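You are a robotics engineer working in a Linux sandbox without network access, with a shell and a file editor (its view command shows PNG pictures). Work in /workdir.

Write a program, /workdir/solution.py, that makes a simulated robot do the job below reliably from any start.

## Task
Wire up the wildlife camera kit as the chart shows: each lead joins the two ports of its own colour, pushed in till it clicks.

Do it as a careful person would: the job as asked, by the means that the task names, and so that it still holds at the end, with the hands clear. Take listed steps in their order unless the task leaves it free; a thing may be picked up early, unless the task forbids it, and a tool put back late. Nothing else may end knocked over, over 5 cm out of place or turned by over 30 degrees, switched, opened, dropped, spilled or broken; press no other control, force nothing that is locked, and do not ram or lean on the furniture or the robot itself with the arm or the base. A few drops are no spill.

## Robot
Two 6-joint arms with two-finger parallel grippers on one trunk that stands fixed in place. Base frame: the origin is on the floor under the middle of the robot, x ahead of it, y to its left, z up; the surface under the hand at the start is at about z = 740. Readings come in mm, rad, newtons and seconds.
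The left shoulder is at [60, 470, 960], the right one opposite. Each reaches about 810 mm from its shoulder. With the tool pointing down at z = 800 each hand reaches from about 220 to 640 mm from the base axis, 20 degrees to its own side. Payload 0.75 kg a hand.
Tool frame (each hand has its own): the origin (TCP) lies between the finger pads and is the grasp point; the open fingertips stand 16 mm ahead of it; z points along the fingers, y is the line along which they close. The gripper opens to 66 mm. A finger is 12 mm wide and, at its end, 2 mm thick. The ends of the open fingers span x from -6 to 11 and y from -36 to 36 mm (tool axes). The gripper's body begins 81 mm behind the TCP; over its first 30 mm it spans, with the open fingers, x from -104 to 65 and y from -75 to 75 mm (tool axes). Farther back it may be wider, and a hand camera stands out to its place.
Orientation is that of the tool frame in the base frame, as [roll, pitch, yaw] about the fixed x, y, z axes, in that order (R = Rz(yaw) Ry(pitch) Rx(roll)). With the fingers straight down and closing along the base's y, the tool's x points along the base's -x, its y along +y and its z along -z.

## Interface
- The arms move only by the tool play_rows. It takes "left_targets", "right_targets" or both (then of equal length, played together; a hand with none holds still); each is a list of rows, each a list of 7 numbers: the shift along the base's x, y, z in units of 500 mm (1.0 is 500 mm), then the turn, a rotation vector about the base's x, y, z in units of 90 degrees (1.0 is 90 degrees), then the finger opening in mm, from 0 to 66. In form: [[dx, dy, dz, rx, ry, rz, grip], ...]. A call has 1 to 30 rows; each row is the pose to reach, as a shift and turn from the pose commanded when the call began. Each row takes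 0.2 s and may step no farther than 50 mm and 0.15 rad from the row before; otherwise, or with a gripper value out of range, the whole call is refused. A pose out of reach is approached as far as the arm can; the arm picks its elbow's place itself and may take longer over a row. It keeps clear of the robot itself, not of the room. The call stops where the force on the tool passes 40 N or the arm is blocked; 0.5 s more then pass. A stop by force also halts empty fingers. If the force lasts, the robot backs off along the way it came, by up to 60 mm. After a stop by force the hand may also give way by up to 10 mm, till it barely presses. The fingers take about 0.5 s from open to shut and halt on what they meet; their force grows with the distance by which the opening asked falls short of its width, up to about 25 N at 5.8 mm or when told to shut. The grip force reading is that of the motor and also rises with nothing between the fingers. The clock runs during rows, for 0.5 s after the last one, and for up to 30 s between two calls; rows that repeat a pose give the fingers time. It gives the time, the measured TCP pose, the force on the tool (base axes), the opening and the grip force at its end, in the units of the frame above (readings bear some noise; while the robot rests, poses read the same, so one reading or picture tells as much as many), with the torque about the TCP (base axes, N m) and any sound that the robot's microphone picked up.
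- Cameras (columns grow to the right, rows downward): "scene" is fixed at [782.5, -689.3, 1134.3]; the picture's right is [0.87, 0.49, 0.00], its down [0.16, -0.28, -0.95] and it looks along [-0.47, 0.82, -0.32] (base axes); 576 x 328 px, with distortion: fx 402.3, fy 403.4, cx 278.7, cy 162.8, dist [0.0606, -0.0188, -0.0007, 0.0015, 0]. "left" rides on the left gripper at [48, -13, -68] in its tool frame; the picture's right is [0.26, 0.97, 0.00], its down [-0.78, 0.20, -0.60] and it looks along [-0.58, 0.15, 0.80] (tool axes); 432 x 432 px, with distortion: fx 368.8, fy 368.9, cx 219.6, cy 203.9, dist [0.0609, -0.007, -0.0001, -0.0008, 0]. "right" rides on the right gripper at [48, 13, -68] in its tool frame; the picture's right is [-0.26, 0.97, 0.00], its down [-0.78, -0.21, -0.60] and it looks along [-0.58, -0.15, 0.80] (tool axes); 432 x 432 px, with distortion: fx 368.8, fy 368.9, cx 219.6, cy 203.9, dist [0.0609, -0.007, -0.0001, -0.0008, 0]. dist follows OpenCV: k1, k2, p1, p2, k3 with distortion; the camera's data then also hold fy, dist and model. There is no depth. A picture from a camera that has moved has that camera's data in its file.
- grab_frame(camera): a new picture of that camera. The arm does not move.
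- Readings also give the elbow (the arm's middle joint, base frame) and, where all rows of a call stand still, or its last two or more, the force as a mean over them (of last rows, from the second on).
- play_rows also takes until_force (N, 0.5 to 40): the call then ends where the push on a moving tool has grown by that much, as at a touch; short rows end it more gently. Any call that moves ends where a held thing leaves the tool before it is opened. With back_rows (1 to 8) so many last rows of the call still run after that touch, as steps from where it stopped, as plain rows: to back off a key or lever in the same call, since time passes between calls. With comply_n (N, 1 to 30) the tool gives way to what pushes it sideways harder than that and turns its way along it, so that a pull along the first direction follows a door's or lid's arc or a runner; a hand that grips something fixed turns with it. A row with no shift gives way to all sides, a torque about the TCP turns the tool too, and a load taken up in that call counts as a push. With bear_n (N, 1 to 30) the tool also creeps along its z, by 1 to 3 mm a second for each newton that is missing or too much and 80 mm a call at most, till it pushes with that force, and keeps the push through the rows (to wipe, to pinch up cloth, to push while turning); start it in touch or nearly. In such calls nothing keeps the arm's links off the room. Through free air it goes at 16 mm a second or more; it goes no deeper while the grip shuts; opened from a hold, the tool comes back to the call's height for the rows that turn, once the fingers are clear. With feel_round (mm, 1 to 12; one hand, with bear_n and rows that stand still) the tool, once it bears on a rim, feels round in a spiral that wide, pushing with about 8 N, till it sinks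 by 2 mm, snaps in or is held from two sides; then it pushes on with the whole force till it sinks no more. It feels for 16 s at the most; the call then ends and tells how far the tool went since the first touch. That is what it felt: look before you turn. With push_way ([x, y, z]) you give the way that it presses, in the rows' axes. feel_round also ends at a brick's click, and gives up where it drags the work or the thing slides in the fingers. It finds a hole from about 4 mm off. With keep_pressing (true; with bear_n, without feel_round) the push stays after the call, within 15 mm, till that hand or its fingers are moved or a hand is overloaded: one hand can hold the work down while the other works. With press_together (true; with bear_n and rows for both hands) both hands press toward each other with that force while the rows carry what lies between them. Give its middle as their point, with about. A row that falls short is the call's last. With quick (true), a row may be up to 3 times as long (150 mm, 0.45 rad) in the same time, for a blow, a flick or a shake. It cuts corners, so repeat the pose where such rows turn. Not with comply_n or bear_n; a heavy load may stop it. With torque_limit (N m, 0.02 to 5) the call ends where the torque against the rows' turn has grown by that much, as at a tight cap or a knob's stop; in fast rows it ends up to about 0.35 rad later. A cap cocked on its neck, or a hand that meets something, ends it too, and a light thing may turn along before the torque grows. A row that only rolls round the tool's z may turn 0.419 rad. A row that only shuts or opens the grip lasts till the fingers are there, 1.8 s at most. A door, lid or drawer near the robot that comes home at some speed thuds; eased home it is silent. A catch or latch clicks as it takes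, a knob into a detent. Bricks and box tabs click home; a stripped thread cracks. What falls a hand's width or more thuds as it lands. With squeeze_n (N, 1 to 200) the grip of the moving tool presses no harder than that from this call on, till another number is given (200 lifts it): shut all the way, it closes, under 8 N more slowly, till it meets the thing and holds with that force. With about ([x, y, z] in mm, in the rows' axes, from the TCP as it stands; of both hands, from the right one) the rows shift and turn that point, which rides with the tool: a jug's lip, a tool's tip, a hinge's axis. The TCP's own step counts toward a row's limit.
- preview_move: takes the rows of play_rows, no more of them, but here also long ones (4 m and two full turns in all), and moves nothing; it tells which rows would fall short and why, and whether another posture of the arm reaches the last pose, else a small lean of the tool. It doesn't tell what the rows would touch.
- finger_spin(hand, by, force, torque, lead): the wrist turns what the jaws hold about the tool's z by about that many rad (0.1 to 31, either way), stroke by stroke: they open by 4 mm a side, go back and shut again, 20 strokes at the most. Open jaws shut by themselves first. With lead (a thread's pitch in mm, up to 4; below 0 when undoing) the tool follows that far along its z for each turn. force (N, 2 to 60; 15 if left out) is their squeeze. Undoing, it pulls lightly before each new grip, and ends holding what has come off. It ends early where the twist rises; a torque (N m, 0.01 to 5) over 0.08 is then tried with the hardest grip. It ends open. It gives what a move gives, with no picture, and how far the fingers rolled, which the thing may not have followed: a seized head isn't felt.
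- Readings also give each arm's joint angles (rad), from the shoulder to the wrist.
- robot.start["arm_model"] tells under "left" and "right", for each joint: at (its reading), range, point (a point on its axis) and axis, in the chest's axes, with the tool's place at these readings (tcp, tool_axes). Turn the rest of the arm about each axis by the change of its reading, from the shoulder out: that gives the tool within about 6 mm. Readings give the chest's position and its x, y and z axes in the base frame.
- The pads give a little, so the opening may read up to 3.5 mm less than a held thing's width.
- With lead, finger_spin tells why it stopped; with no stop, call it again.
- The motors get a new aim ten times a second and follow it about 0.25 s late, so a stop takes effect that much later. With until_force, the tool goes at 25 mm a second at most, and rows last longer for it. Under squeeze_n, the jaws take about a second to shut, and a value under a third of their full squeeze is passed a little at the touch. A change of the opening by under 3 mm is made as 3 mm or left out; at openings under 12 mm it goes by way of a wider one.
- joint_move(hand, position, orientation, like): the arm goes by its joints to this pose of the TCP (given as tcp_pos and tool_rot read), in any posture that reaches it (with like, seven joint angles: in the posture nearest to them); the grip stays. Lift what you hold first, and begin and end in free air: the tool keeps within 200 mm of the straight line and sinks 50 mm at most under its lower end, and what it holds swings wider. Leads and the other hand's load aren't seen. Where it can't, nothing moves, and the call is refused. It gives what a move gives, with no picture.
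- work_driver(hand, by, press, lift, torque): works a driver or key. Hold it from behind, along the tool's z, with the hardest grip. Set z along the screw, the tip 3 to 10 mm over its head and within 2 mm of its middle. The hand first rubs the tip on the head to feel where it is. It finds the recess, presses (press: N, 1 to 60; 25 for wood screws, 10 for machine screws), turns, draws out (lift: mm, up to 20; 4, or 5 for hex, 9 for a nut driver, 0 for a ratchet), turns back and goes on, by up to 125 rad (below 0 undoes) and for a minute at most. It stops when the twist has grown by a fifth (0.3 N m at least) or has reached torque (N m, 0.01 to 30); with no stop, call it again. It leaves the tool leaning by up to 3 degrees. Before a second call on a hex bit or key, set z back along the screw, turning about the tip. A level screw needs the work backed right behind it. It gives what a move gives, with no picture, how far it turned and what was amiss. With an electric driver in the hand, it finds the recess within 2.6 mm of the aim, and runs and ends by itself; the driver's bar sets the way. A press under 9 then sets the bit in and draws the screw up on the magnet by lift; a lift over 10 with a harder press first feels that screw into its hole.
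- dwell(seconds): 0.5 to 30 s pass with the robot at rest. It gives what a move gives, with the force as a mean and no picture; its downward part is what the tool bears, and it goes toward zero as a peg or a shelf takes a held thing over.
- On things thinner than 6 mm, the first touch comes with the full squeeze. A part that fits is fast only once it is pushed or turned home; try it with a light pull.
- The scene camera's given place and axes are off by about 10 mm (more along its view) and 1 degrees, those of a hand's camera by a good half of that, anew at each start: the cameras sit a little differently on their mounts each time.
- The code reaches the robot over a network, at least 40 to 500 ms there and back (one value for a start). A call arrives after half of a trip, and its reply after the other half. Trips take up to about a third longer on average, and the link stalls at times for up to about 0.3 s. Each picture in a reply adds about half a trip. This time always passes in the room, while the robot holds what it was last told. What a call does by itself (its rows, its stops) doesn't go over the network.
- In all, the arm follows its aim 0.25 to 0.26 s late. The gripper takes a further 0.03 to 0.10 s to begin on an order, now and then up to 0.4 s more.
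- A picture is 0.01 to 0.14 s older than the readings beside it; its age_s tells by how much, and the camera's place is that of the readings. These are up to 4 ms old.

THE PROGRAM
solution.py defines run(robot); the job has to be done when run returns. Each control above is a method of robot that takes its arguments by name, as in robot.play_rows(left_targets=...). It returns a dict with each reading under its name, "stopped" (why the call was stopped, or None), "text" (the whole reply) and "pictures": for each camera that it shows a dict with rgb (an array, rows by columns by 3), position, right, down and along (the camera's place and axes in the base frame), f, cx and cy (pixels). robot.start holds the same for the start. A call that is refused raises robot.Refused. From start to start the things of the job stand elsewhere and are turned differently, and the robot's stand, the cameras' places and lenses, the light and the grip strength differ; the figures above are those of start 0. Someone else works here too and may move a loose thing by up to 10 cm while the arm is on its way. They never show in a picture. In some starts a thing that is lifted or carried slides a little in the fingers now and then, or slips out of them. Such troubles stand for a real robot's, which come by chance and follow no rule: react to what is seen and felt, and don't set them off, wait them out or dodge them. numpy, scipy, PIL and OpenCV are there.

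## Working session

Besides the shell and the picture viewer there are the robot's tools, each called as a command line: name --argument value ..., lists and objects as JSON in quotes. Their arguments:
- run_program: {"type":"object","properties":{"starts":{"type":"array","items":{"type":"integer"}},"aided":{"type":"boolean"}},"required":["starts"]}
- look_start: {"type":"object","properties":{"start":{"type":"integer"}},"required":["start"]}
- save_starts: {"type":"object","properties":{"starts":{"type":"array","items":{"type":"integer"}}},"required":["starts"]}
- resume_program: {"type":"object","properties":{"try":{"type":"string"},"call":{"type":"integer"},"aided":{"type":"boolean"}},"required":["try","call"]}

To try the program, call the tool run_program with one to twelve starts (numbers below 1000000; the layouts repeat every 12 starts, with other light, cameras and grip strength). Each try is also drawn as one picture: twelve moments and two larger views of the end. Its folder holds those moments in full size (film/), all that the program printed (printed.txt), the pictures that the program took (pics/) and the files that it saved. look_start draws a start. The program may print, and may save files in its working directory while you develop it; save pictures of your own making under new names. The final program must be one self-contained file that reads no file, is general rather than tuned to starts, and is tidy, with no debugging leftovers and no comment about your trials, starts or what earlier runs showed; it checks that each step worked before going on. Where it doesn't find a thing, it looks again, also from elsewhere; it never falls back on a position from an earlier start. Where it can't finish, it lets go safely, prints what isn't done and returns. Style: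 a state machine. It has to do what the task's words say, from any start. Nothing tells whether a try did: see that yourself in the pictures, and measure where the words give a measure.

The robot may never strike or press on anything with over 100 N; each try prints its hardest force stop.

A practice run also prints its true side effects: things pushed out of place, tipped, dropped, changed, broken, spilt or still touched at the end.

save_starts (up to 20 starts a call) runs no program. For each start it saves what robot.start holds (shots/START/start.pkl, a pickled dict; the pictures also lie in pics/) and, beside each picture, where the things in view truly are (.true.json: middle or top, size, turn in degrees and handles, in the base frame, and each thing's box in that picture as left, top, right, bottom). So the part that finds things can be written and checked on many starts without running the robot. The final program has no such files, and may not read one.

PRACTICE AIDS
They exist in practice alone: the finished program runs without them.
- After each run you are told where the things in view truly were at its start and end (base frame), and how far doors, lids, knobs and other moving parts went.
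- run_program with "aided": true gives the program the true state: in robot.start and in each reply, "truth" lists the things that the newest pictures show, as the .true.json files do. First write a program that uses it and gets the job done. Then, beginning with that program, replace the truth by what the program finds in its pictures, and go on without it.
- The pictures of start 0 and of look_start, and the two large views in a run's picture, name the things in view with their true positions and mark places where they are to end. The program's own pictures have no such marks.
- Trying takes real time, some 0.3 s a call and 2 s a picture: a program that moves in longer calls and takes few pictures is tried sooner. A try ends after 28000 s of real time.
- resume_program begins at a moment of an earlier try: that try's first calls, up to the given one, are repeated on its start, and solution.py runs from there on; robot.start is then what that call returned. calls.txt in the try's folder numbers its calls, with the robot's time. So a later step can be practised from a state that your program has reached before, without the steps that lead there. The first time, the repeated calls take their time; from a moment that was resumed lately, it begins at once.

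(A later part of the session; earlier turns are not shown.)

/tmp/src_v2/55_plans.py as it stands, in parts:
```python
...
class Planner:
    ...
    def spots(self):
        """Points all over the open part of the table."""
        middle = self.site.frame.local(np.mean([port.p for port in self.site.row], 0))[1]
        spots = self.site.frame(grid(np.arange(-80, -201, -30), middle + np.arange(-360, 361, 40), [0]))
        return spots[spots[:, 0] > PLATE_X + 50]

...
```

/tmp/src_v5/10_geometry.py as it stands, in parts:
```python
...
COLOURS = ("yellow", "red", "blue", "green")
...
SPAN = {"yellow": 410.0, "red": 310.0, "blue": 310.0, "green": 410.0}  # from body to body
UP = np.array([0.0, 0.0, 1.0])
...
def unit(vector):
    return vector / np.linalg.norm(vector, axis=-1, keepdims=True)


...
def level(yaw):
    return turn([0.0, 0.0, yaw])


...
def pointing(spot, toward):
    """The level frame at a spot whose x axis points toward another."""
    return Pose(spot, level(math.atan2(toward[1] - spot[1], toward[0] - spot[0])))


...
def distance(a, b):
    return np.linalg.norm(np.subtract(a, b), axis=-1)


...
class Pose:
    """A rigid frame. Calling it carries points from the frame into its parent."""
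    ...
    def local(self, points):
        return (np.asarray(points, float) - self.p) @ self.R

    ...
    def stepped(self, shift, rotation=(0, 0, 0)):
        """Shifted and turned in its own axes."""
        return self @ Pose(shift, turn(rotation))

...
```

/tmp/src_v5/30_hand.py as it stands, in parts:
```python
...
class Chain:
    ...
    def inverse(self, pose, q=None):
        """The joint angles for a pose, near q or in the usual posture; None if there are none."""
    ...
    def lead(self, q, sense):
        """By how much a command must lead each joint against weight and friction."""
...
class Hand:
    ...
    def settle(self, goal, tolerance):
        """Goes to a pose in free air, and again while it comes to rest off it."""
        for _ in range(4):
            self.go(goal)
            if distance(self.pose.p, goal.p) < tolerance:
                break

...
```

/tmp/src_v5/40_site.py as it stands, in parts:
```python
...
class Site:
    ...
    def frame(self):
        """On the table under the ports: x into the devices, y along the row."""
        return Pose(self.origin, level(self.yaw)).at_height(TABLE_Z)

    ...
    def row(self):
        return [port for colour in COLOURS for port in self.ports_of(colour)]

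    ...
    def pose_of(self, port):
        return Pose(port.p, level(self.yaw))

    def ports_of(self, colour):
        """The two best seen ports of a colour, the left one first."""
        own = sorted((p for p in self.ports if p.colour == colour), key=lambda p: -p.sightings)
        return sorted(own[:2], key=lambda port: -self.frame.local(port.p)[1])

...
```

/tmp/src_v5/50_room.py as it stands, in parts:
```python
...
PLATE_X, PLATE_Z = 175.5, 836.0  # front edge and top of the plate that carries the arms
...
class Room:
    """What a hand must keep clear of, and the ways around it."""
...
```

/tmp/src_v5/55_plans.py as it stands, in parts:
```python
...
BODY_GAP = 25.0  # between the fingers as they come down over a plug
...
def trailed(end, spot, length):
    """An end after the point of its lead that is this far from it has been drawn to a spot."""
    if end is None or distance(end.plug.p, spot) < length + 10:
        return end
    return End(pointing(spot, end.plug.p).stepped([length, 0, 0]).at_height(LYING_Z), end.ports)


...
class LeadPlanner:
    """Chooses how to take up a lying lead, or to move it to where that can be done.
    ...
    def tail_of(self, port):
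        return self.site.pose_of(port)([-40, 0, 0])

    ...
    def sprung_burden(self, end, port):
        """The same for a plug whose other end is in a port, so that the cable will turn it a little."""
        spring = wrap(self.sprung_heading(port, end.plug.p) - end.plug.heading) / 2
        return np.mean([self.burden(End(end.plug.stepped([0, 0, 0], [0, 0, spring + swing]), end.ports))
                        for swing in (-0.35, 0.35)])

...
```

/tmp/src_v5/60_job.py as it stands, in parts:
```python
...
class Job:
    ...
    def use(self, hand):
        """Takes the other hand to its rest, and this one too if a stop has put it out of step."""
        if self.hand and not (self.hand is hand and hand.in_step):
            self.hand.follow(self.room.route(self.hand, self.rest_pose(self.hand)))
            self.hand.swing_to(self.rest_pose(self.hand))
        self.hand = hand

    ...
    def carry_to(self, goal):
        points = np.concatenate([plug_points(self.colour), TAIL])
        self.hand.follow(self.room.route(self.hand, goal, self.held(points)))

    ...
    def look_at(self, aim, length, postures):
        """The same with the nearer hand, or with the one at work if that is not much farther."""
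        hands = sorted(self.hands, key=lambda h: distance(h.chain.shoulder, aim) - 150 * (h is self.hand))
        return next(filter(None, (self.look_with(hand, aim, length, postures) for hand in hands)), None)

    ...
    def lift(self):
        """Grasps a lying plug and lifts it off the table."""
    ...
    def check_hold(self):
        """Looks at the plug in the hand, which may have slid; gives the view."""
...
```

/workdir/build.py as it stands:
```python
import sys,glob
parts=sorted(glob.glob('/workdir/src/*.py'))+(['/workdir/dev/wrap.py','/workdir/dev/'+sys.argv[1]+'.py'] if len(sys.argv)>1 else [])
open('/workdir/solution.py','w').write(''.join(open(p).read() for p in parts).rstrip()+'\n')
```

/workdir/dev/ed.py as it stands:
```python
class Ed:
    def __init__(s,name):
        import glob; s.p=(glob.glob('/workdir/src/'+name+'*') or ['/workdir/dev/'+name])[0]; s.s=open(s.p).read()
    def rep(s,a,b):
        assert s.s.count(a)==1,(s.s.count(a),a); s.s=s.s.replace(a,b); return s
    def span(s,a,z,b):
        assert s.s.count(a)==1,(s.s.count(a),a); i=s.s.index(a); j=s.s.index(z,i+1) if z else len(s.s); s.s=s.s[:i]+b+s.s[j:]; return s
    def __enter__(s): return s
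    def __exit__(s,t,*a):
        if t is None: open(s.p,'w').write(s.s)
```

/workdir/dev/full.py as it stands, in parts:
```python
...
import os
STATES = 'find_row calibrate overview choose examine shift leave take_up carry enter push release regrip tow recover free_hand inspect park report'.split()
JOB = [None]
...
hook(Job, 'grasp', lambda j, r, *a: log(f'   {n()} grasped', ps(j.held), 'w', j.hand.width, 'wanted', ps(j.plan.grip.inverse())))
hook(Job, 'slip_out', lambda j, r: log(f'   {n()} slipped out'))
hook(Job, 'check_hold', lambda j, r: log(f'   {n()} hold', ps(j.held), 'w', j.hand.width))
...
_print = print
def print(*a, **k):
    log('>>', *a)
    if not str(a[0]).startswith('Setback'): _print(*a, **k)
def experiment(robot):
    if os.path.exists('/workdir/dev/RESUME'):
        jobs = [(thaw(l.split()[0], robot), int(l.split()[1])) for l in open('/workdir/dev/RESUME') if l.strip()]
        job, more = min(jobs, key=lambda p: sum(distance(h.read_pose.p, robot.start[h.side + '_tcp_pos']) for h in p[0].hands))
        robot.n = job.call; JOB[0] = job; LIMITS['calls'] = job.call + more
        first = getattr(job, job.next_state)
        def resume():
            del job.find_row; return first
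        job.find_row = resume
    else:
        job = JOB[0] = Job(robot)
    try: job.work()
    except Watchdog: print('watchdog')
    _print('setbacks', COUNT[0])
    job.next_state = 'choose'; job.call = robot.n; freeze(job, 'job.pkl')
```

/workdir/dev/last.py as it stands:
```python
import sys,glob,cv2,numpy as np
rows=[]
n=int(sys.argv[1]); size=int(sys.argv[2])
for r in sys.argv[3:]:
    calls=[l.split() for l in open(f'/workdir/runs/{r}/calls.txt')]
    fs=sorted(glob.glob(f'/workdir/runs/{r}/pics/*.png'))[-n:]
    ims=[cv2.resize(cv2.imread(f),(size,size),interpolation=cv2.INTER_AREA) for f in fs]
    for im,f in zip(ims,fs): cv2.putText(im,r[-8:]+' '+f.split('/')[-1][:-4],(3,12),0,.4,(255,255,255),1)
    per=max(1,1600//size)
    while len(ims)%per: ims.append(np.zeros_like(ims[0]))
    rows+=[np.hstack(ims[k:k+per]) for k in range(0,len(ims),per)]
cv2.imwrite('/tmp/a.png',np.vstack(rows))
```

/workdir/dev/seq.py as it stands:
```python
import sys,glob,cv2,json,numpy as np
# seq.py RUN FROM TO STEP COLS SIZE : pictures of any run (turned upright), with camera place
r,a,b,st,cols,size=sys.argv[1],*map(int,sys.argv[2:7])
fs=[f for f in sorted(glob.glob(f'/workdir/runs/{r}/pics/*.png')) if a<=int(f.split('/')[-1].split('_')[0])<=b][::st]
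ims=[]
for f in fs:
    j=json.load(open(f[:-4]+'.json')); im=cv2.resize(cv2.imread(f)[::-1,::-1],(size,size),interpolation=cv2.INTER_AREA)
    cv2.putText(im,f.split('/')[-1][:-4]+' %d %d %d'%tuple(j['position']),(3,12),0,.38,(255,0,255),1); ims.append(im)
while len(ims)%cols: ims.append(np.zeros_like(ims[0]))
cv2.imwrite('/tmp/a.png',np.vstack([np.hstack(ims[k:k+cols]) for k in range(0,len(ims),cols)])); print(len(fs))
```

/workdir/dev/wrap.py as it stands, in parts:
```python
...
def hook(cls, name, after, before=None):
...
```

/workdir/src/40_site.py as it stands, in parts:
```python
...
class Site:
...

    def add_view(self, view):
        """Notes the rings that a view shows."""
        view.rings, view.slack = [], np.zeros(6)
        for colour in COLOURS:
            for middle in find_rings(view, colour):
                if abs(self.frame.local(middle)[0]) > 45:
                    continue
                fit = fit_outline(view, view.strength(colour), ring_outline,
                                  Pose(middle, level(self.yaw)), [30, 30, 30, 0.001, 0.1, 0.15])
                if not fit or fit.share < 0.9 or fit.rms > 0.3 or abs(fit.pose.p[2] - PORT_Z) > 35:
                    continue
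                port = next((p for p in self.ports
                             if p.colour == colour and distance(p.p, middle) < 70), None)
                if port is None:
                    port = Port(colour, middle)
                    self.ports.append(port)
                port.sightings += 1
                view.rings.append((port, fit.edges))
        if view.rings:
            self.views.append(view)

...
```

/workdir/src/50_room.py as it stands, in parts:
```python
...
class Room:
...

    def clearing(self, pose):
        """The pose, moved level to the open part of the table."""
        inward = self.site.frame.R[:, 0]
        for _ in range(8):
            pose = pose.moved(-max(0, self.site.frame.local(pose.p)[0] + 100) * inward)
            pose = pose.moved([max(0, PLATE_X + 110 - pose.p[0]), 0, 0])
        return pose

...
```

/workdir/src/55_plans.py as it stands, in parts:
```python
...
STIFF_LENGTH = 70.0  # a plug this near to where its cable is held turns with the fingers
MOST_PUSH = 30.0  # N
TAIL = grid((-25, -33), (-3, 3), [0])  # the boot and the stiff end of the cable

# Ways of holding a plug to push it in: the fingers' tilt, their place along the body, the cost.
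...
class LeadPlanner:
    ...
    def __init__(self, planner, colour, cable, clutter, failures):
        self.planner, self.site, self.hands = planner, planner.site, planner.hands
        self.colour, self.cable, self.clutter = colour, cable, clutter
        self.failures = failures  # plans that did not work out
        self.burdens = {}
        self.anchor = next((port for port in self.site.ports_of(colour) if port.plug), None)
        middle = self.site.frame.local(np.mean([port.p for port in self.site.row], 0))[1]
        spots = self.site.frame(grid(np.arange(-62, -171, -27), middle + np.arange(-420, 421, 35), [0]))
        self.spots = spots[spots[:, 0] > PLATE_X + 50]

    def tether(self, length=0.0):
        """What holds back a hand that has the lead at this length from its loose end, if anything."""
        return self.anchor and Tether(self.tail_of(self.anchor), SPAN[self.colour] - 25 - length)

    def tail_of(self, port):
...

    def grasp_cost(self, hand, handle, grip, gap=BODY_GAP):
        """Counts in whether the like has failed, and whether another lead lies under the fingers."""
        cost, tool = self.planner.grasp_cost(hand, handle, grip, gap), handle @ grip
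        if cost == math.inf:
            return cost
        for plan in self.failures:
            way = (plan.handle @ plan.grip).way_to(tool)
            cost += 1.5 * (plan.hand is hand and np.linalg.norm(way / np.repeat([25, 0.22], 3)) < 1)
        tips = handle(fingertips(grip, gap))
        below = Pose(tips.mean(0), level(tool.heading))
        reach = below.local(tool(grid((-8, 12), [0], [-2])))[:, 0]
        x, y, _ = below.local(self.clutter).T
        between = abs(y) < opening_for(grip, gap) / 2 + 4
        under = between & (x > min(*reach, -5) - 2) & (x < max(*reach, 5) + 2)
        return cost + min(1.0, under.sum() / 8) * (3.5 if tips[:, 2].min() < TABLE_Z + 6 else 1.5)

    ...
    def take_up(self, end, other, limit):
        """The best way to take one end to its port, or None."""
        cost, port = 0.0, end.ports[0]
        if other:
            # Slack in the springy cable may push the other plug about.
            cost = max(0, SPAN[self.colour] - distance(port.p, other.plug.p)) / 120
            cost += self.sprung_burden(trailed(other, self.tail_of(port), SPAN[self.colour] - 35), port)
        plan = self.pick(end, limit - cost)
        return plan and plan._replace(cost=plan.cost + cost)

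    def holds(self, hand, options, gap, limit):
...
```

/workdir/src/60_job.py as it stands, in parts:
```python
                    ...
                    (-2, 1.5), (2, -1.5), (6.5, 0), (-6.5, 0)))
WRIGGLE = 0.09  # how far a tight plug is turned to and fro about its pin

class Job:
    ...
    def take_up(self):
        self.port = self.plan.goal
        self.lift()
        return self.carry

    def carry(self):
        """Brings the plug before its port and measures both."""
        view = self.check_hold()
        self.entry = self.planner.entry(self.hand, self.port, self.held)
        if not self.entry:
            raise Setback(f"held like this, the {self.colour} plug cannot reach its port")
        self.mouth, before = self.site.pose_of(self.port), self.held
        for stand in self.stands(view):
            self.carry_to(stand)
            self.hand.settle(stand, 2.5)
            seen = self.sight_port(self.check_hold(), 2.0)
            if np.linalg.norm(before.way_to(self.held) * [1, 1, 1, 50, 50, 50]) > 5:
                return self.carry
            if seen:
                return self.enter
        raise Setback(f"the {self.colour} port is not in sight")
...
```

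```bash
cd /workdir
cat > /tmp/e.py <<'E'
import sys; sys.path.insert(0,'dev')
from ed import Ed
with Ed('55') as e:
    e.rep('''MOST_PUSH = 30.0  # N
''','''MOST_PUSH = 30.0  # N
LOOP_DEPTH = 0.42  # how far a lead that is plugged in at both ends bows out, as a share of its span
''')
    e.rep('''    def grasp_cost(self, hand, handle, grip, gap=BODY_GAP):
        """Counts in whether the like has failed, and whether another lead lies under the fingers."""
        cost, tool = self.planner.grasp_cost(hand, handle, grip, gap), handle @ grip
        if cost == math.inf:
            return cost
''','''    def penned(self, spot):
        """Whether a spot lies in the loop of a finished lead that this lead need not cross.

        Lifted out of there, the lead would hook round the other one.
        """
        return any(np.sum(np.abs(middle.local(spot)[:2] / half) ** 2.5) < 1 for middle, half in self.loops)

    def grasp_cost(self, hand, handle, grip, gap=BODY_GAP):
        """Counts in whether the like has failed, and the other leads round the handle and under the fingers."""
        cost, tool = self.planner.grasp_cost(hand, handle, grip, gap), handle @ grip
        if cost == math.inf:
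            return cost
        cost += 4.0 * self.penned(handle.p)
''')
    e.rep('''        self.spots = spots[spots[:, 0] > PLATE_X + 50]
''','''        self.spots = spots[spots[:, 0] > PLATE_X + 50]
        self.loops = [(Pose((a.p + b.p) / 2, level(self.site.yaw)),
                       np.array([LOOP_DEPTH * SPAN[a.colour], distance(a.p, b.p) / 2]))
                      for a, b in map(self.site.ports_of, COLOURS)
                      if a.plug and b.plug and not self.site.overlap(a.colour, colour)]
''')
    e.rep('''            cost += self.sprung_burden(trailed(other, self.tail_of(port), SPAN[self.colour] - 35), port)
''','''            cost += self.sprung_burden(trailed(other, self.tail_of(port), SPAN[self.colour] - 35), port)
            # An end near the plate goes first, so that its cable can be bent away by the other end.
            cost += 5.0 * self.planner.room.near_plate(other.ports[0])
''')
with Ed('40') as e:
    e.rep('''    def add_view(self, view):''','''    def overlap(self, *colours):
        """Whether these leads share a stretch of the row."""
        spans = self.frame.local([[port.p for port in self.ports_of(colour)] for colour in colours])[..., 1]
        return spans.min(1).max() < spans.max(1).min()

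    def add_view(self, view):''')
with Ed('50') as e:
    e.rep('''    def clearing(self, pose):''','''    def near_plate(self, port):
        """Whether a cable that runs straight out of a port may come to lean on the plate."""
        return self.site.pose_of(port)([-140, 0, 0])[0] < PLATE_X + 5

    def clearing(self, pose):''')
with Ed('60') as e:
    e.rep('''WRIGGLE = 0.09''','''DRESS_SLACK = 10.0  # what is left of a lead's length when it is drawn out
WRIGGLE = 0.09''')
    e.rep('''        self.lift()
        return self.carry

''','''        self.lift()
        return self.dress if self.lead.anchor and self.room.near_plate(self.lead.anchor) else self.carry

    def dress(self):
        """Draws the lead out along the row, so that it stays bent away from the plate at its other end."""
        self.check_hold()
        tether, inward = self.lead.tether(), self.site.frame.R[:, 0]
        way = unit(unit(self.port.p - self.lead.anchor.p) - 0.15 * inward + 0.08 * UP)
        tail = tether.anchor + (tether.length - 25 - DRESS_SLACK) * way
        for swing in (0.0, 0.5, 1.5):
            with contextlib.suppress(NoWay):
                plug = pointing(tail, tail + way + swing * inward).stepped([25, 0, 0])
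                self.carry_to(plug @ self.held.inverse())
                self.hand.settle(plug @ self.held.inverse(), 2.5)
                break
        return self.carry

''')
with Ed('full.py') as e:
    e.rep("take_up carry enter","take_up dress carry enter")
    e.rep("hook(Job, 'slip_out'","hook(Job, 'dress', lambda j, r: log(f'   {n()} dressed', hs(j.hand.pose @ j.held), 'len %.1f' % distance((j.hand.pose @ j.held)([-25, 0, 0]), j.lead.tether().anchor), 'F', j.hand.force))\nhook(Job, 'slip_out'")
E
python3 /tmp/e.py; for r in 034_start36 030_start19 033_start15 030_start15 034_start38; do echo == $r; grep -E "^\[.*(take_up|choose|release)" runs/$r/log.txt | grep -E "yellow|green" | tr '\n' ';'; echo; done; ls runs/034_start36/*take_up*
```

```text
== 034_start36
[74 162s] choose green right;[86 196s] take_up green right;[116 242s] release green right;[120 248s] choose green right;[122 252s] take_up green right;[154 302s] release green right;[158 308s] choose green right;[301 579s] take_up yellow left;[339 644s] release yellow left;[343 650s] choose yellow left;[345 654s] take_up yellow left;[386 723s] release yellow right;[390 730s] choose yellow right;[485 894s] choose yellow left;
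== 030_start19
[74 116s] choose green right;[88 141s] take_up green right;[120 180s] release green right;[124 185s] choose green right;[126 188s] take_up green right;[154 222s] release green right;[158 227s] choose green right;[265 393s] choose yellow right;[273 410s] take_up yellow right;[313 460s] release yellow left;[317 464s] choose yellow left;[319 468s] take_up yellow left;[360 520s] release yellow right;[364 525s] choose yellow right;[452 646s] choose yellow left;
== 033_start15
[564 1049s] choose yellow left;
== 030_start15
[74 149s] choose yellow left;[88 183s] take_up yellow left;[124 239s] release yellow left;[128 245s] choose yellow left;[130 249s] take_up yellow left;[167 308s] release yellow left;[171 314s] choose yellow left;[196 389s] choose green left;[222 436s] choose green right;[228 449s] take_up green right;[262 502s] release green right;[266 508s] choose green right;[268 513s] take_up green right;[317 595s] release green left;[321 600s] choose green left;[339 632s] release green left;[343 638s] choose green left;[686 1258s] choose yellow left;
== 034_start38
[180 276s] choose yellow right;[186 290s] take_up yellow left;[276 389s] release yellow left;[280 394s] choose yellow left;[283 400s] take_up yellow left;[329 460s] release yellow left;[333 466s] choose yellow left;[359 493s] release yellow left;[363 498s] choose yellow left;[388 523s] release yellow left;[392 528s] choose yellow left;[416 581s] choose green right;[432 615s] take_up green right;[463 655s] release green right;[467 660s] choose green right;[469 663s] take_up green right;[506 709s] release green right;[510 714s] choose green right;[610 860s] choose yellow left;
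runs/034_start36/job_122_take_up.pkl
runs/034_start36/job_194_take_up.pkl
runs/034_start36/job_245_take_up.pkl
runs/034_start36/job_301_take_up.pkl
runs/034_start36/job_345_take_up.pkl
runs/034_start36/job_394_take_up.pkl
runs/034_start36/job_433_take_up.pkl
runs/034_start36/job_86_take_up.pkl
```

```bash
cd /workdir && python3 - <<'E'
import sys; sys.path.insert(0,'dev')
from ed import Ed
with Ed('full.py') as e:
    e.rep("    except Watchdog: print('watchdog')\n","""    except Watchdog:
        print('watchdog')
        if os.path.exists('/workdir/dev/SHOW'):
            job.room = Room(job.site)
            for port in job.site.row:
                if port.plug and job.room.near_plate(port):
                    for aim, post in (([-70, 0, -10], (0.9, -0.3)), ([-90, 0, -10], (-0.3, 0.0))):
                        job.look_at(job.site.pose_of(port)(aim) + [30, 0, 0], 260, [(job.site.yaw * (1 - 2 * post[0]) + s, t) for t in (post[1], -0.1, 0.1) for s in (0, .4, -.4, .8, -.8)])
                    job.use(None); robot.grab_frame(camera='scene')
                    _print([o for o in robot.truth or [] if o['name'] == port.colour + ' lead'])
""")
E
touch dev/SHOW; printf '/workdir/runs/034_start36/job_343_choose.pkl 20\n/workdir/runs/030_start19/job_317_choose.pkl 20\n/workdir/runs/030_start15/job_266_choose.pkl 20\n' > dev/RESUME; python3 build.py full
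```

```text
(no output)
```

resume_program --try "034_start36" --call 343 --aided true

```text
start 36: the program ran to its end; ended at 761 s after 59 calls; force stops 0; side effects: none; picture: runs/041_start36/film.png
truly, at the start (base frame, mm): blue lead middle [337.0, -89.0, 744.0]; blue plug middle [224.0, 20.0, 747.0], turned -47.0 degrees; blue plug middle [450.0, -197.0, 747.0], turned -44.0 degrees; yellow lead middle [371.0, -44.0, 743.0]; yellow plug middle [228.0, 116.0, 747.0], turned -55.0 degrees; yellow plug middle [515.0, -204.0, 747.0], turned -48.0 degrees; red lead middle [365.0, 113.0, 744.0]; red plug middle [258.0, 239.0, 747.0], turned -53.0 degrees; red plug middle [474.0, -10.0, 747.0], turned -56.0 degrees; green lead middle [497.0, 3.0, 743.0]; green plug middle [363.0, 161.0, 747.0], turned -58.0 degrees; green plug middle [638.0, -149.0, 747.0], turned -50.0 degrees; wiring chart middle [641.0, 300.0, 873.0], turned -34.0 degrees
truly, at the end (base frame, mm): blue lead middle [337.0, -89.0, 744.0]; blue plug middle [224.0, 20.0, 747.0], turned -47.0 degrees; blue plug middle [450.0, -197.0, 747.0], turned -44.0 degrees; yellow lead middle [245.0, 140.0, 758.0]; yellow plug middle [230.0, 300.0, 776.0], turned 135.0 degrees; yellow plug middle [393.0, 137.0, 776.0], turned -38.0 degrees; red lead middle [311.0, 95.0, 765.0]; red plug middle [317.0, 211.0, 776.0], turned -45.0 degrees; red plug middle [425.0, 104.0, 776.0], turned -45.0 degrees; green lead middle [506.0, -119.0, 760.0]; green plug middle [485.0, 33.0, 776.0], turned -124.0 degrees; green plug middle [652.0, -133.0, 776.0], turned 160.0 degrees
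watchdog
[{'name': 'yellow lead', 'centre': [245.0, 140.0, 758.0], 'corners': [[289.0, 69.0, 756.0], [370.0, 113.0, 777.0], [206.0, 277.0, 776.0], [185.0, 217.0, 762.0]], 'top_z': 777.0}]
setbacks 0
calls 402 sim 760 real 122 s cpu 6
```

```bash
cd /workdir && grep -E "dress|plan|hold|>>" runs/041_start36/log.txt | cut -c1-200; python3 dev/seq.py 041_start36 0 999 1 5 320
```

```text
   plan take_up yellow right [353.  -43.5 747.8]h-50 t30 r0 s-0 a-8 -> [401.3 143.5 776.1]  cost 0.0 | plugs ['[353.  -43.5 747.8]h-50']
[358 681s] dress yellow right
   359 hold [-1.7  0.2 18.6]r[  -0.7 -149.8    0.2] w 13.8
   362 dressed [439.3 -11.8 804.1]h-25 len 348.4 F [ 8.  13.5 -3.2]
   363 hold [-1.9  0.1 18.8]r[  -0.7 -149.9    0.4] w 13.8
   367 hold [-1.8  0.1 18.5]r[  -0.2 -150.2    0.3] w 13.8
>> watchdog
>> calls 402 sim 760 real 122 s cpu 6
11
```

View /tmp/a.png

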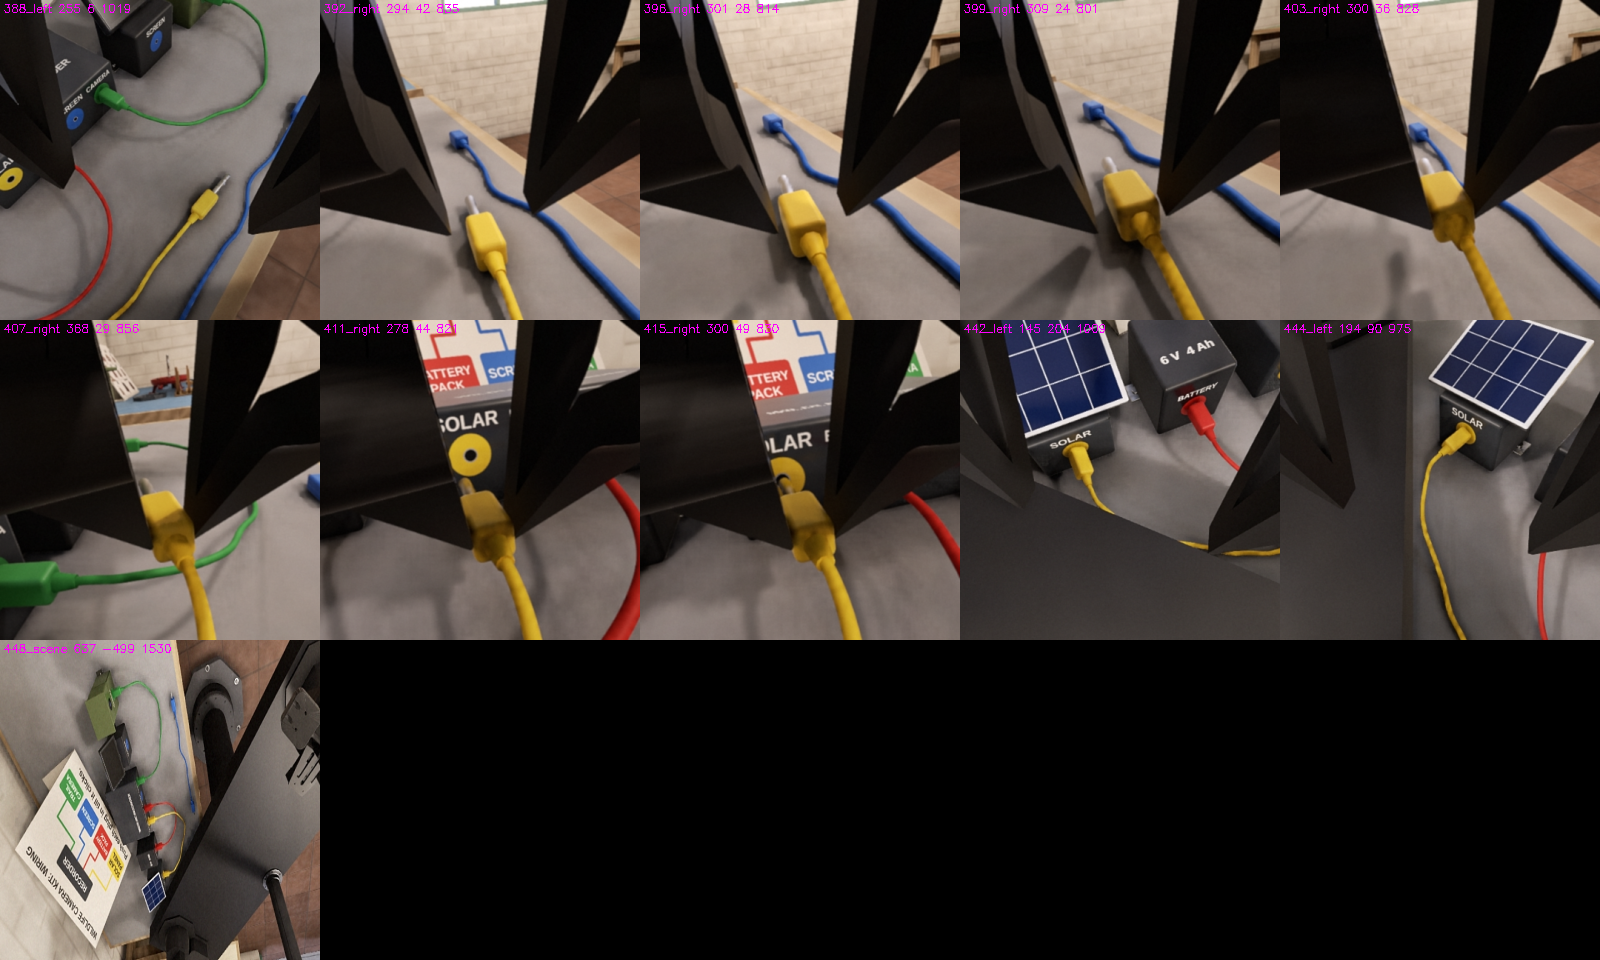

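```bash
cd /workdir && sed -i 's/^DRESS_SLACK = 10.0/DRESS_SLACK = 5.0/' src/60_job.py && python3 build.py full
```

```text
(no output)
```

resume_program --try "034_start36" --call 343 --aided true

```text
start 36: the program ran to its end; ended at 758 s after 57 calls; force stops 0; side effects: none; picture: runs/042_start36/film.png
truly, at the start (base frame, mm): blue lead middle [337.0, -89.0, 744.0]; blue plug middle [224.0, 20.0, 747.0], turned -47.0 degrees; blue plug middle [450.0, -197.0, 747.0], turned -44.0 degrees; yellow lead middle [371.0, -44.0, 743.0]; yellow plug middle [228.0, 116.0, 747.0], turned -55.0 degrees; yellow plug middle [515.0, -204.0, 747.0], turned -48.0 degrees; red lead middle [365.0, 113.0, 744.0]; red plug middle [258.0, 239.0, 747.0], turned -53.0 degrees; red plug middle [474.0, -10.0, 747.0], turned -56.0 degrees; green lead middle [497.0, 3.0, 743.0]; green plug middle [363.0, 161.0, 747.0], turned -58.0 degrees; green plug middle [638.0, -149.0, 747.0], turned -50.0 degrees; wiring chart middle [641.0, 300.0, 873.0], turned -34.0 degrees
truly, at the end (base frame, mm): blue lead middle [337.0, -89.0, 744.0]; blue plug middle [224.0, 20.0, 747.0], turned -47.0 degrees; blue plug middle [450.0, -197.0, 747.0], turned -44.0 degrees; yellow lead middle [246.0, 139.0, 758.0]; yellow plug middle [230.0, 300.0, 776.0], turned 135.0 degrees; yellow plug middle [393.0, 137.0, 776.0], turned 96.0 degrees; red lead middle [311.0, 95.0, 765.0]; red plug middle [317.0, 211.0, 776.0], turned -45.0 degrees; red plug middle [425.0, 104.0, 776.0], turned -45.0 degrees; green lead middle [506.0, -119.0, 760.0]; green plug middle [485.0, 33.0, 776.0], turned -124.0 degrees; green plug middle [652.0, -133.0, 776.0], turned 160.0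 degrees
watchdog
[{'name': 'yellow lead', 'centre': [246.0, 139.0, 758.0], 'corners': [[290.0, 68.0, 756.0], [370.0, 114.0, 776.0], [206.0, 277.0, 776.0], [188.0, 216.0, 762.0]], 'top_z': 777.0}]
setbacks 0
calls 400 sim 758 real 105 s cpu 6
```

resume_program --try "030_start15" --call 266 --aided true

```text
start 15: the program ran to its end; ended at 590 s after 39 calls; force stops 0; side effects: none; picture: runs/043_start15/film.png
truly, at the start (base frame, mm): blue lead middle [309.0, 36.0, 744.0]; blue plug middle [424.0, 142.0, 747.0], turned -141.0 degrees; blue plug middle [194.0, -71.0, 747.0], turned -137.0 degrees; yellow lead middle [465.0, 12.0, 744.0]; yellow plug middle [596.0, 182.0, 747.0], turned -134.0 degrees; yellow plug middle [337.0, -160.0, 748.0], turned -129.0 degrees; red lead middle [332.0, -45.0, 744.0]; red plug middle [456.0, 64.0, 747.0], turned -137.0 degrees; red plug middle [208.0, -154.0, 747.0], turned -142.0 degrees; green lead middle [382.0, -88.0, 743.0]; green plug middle [529.0, 55.0, 747.0], turned -139.0 degrees; green plug middle [231.0, -227.0, 747.0], turned -138.0 degrees; wiring chart middle [608.0, -397.0, 873.0], turned -141.0 degrees
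truly, at the end (base frame, mm): blue lead middle [309.0, 36.0, 744.0]; blue plug middle [424.0, 142.0, 747.0], turned 159.0 degrees; blue plug middle [194.0, -71.0, 747.0], turned -137.0 degrees; yellow lead middle [499.0, 114.0, 757.0]; yellow plug middle [654.0, 124.0, 776.0], turned 96.0 degrees; yellow plug middle [491.0, -40.0, 776.0], turned -170.0 degrees; red lead middle [333.0, -46.0, 744.0]; red plug middle [457.0, 64.0, 747.0], turned -135.0 degrees; red plug middle [223.0, -168.0, 747.0], turned -137.0 degrees; green lead middle [243.0, -118.0, 751.0]; green plug middle [369.0, 38.0, 747.0], turned 123.0 degrees; green plug middle [221.0, -298.0, 776.0], turned 44.0 degrees; wiring chart middle [608.0, -397.0, 873.0], turned -141.0 degrees
watchdog
[{'name': 'green lead', 'centre': [243.0, -118.0, 751.0], 'corners': [[192.0, -265.0, 775.0], [203.0, -280.0, 776.0], [348.0, 24.0, 747.0], [348.0, 24.0, 747.0]], 'top_z': 776.0}]
setbacks 1
calls 305 sim 590 real 79 s cpu 7
```

```bash
cd /workdir; grep -vE "track" runs/043_start15/log.txt | cut -c1-220 | head -60; python3 dev/seq.py 043_start15 0 999 1 5 320
```

```text
[266 0s] choose green right
[266 0s] examine green right
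   268 scan [453.  -29.3 757.1] right {'y': 0, 'r': 1, 'b': 2, 'g': 1}
   plan take_up green left [414.7   9.3 746. ]h41 t20 r0 s-0 a-8 -> [ 403.7 -137.4  775.9]  cost 4.2 | plugs ['[414.7   9.3 746. ]h41']
[268 513s] take_up green right
   280 grasped [-1.   0.  16.8]r[   0.  -159.9    0. ] w 13.6 wanted [-3.2  0.  15.5]r[   0. -160.    0.]
   282 slipped out
[283 544s] dress green left
   284 hold [-1.5 -0.1 17.5]r[   0.3 -159.9    0.1] w 13.6
   288 dressed [430.6  29.3 803.4]h54 len 353.9 F [ 1.7 -4.8 -4.4]
[288 552s] carry green left
   289 hold [-1.9  0.2 18.8]r[  -0.2 -167.1    0.3] w 13.6
>> Setback in carry: held like this, the green plug cannot reach its port
[289 552s] recover green left
[292 559s] free_hand green left
[295 564s] choose green left
>> watchdog
>> calls 305 sim 590 real 79 s cpu 7
10
```

View /tmp/a.png

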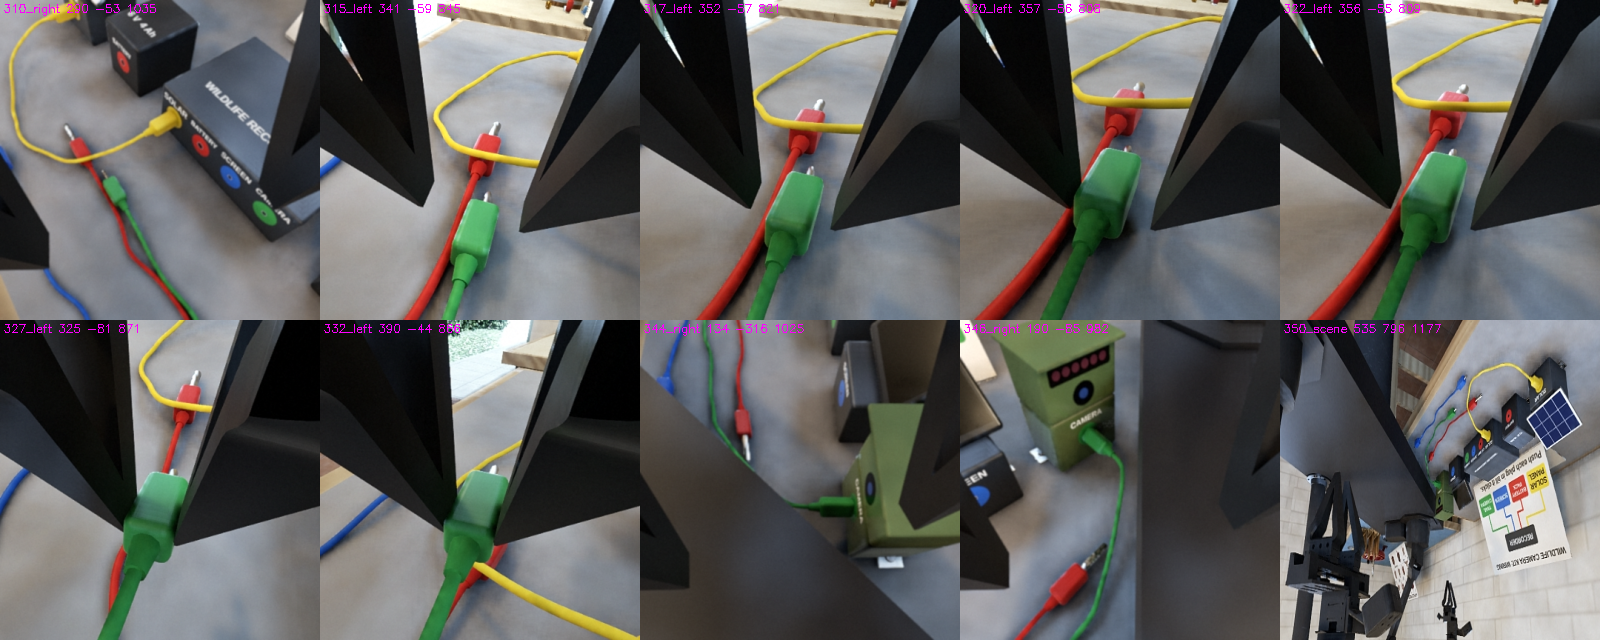

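```bash
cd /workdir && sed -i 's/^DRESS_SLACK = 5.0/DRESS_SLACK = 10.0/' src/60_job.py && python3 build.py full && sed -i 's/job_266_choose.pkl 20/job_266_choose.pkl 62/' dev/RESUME
```

```text
(no output)
```

resume_program --try "030_start15" --call 266 --aided true

```text
start 15: the program ran to its end; ended at 676 s after 84 calls; force stops 0; side effects: none; picture: runs/044_start15/film.png
truly, at the start (base frame, mm): blue lead middle [309.0, 36.0, 744.0]; blue plug middle [424.0, 142.0, 747.0], turned -141.0 degrees; blue plug middle [194.0, -71.0, 747.0], turned -137.0 degrees; yellow lead middle [465.0, 12.0, 744.0]; yellow plug middle [596.0, 182.0, 747.0], turned -134.0 degrees; yellow plug middle [337.0, -160.0, 748.0], turned -129.0 degrees; red lead middle [332.0, -45.0, 744.0]; red plug middle [456.0, 64.0, 747.0], turned -137.0 degrees; red plug middle [208.0, -154.0, 747.0], turned -142.0 degrees; green lead middle [382.0, -88.0, 743.0]; green plug middle [529.0, 55.0, 747.0], turned -139.0 degrees; green plug middle [231.0, -227.0, 747.0], turned -138.0 degrees; wiring chart middle [608.0, -397.0, 873.0], turned -141.0 degrees
truly, at the end (base frame, mm): blue lead middle [309.0, 36.0, 744.0]; blue plug middle [424.0, 142.0, 747.0], turned 159.0 degrees; blue plug middle [194.0, -71.0, 747.0], turned -137.0 degrees; yellow lead middle [499.0, 114.0, 758.0]; yellow plug middle [654.0, 124.0, 776.0], turned 23.0 degrees; yellow plug middle [491.0, -40.0, 776.0], turned -161.0 degrees; red lead middle [429.0, 65.0, 744.0]; red plug middle [564.0, 148.0, 747.0], turned -145.0 degrees; red plug middle [321.0, -58.0, 747.0], turned -135.0 degrees; green lead middle [238.0, -147.0, 757.0]; green plug middle [387.0, -131.0, 776.0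], turned -135.0 degrees; green plug middle [221.0, -298.0, 776.0], turned 45.0 degrees; wiring chart middle [608.0, -397.0, 873.0], turned -141.0 degrees
watchdog
[{'name': 'green lead', 'centre': [238.0, -147.0, 757.0], 'corners': [[178.0, -189.0, 752.0], [203.0, -280.0, 776.0], [369.0, -113.0, 776.0], [299.0, -79.0, 758.0]], 'top_z': 777.0}]
setbacks 0
calls 350 sim 675 real 172 s cpu 17
```

```bash
cd /workdir; grep -E "dress|plan|hold|>>|released" runs/044_start15/log.txt | cut -c1-200; python3 dev/seq.py 044_start15 385 999 1 3 500
```

```text
   plan take_up green left [414.4   9.6 746.1]h41 t20 r0 s-0 a-8 -> [ 403.7 -137.4  775.9]  cost 4.2 | plugs ['[414.4   9.6 746.1]h41']
[284 546s] dress green left
   285 hold [-2.6 -0.2 15. ]r[   0.5 -160.1   -0.1] w 14.0
   287 dressed [435.7  14.8 804.9]h26 len 348.3 F [ 0.4 -1.6 -3.8]
   288 hold [-2.5 -0.5 14.8]r[   1.7 -160.3   -0.3] w 14.0
   291 hold [-2.6 -0.2 15. ]r[   0.5 -160.4    0.1] w 14.0
   316 released [-15.   0.   0.]r[-30.   0.   0.] True
   plan shift red left [451.3  59.6 747.8]h42 t15 r0 s-0 a10 -> [558.4 148.6 747.5] h11 cost 2.1 | plugs ['[ 223.8 -147.1  748. ]h-138', '[451.3  59.6 747.8]h42']
>> watchdog
>> calls 350 sim 675 real 172 s cpu 17
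3
```

View /tmp/a.png

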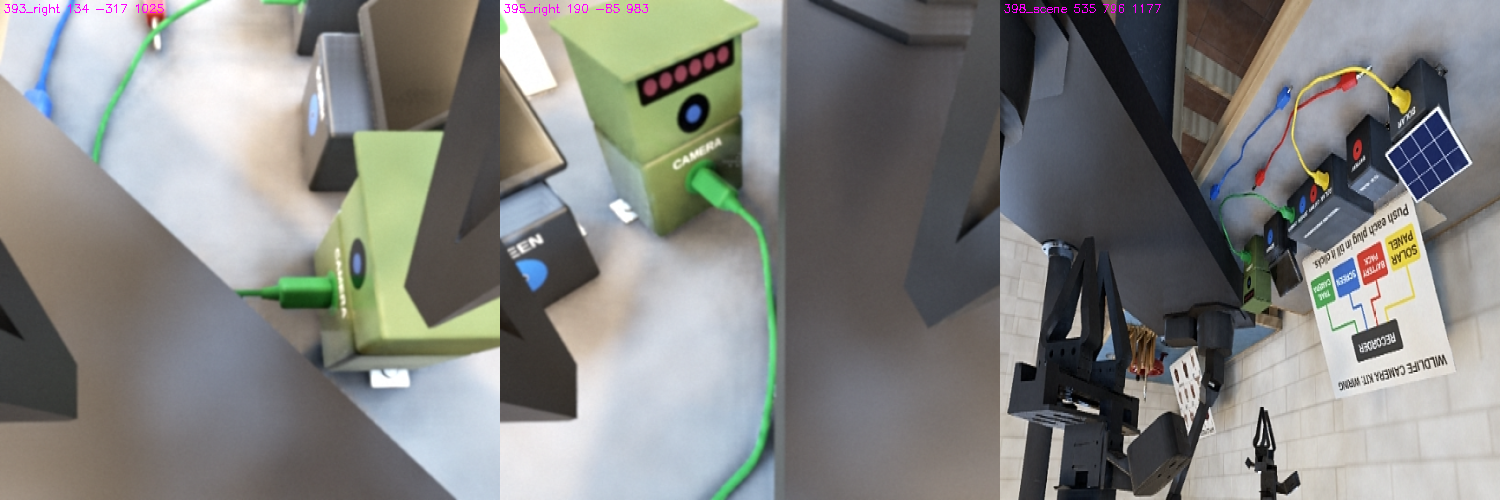

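```bash
cd /workdir && sed -i 's/^DRESS_SLACK = 10.0/DRESS_SLACK = 8.0/' src/60_job.py && rm -f dev/RESUME dev/SHOW && python3 build.py full
```

```text
(no output)
```

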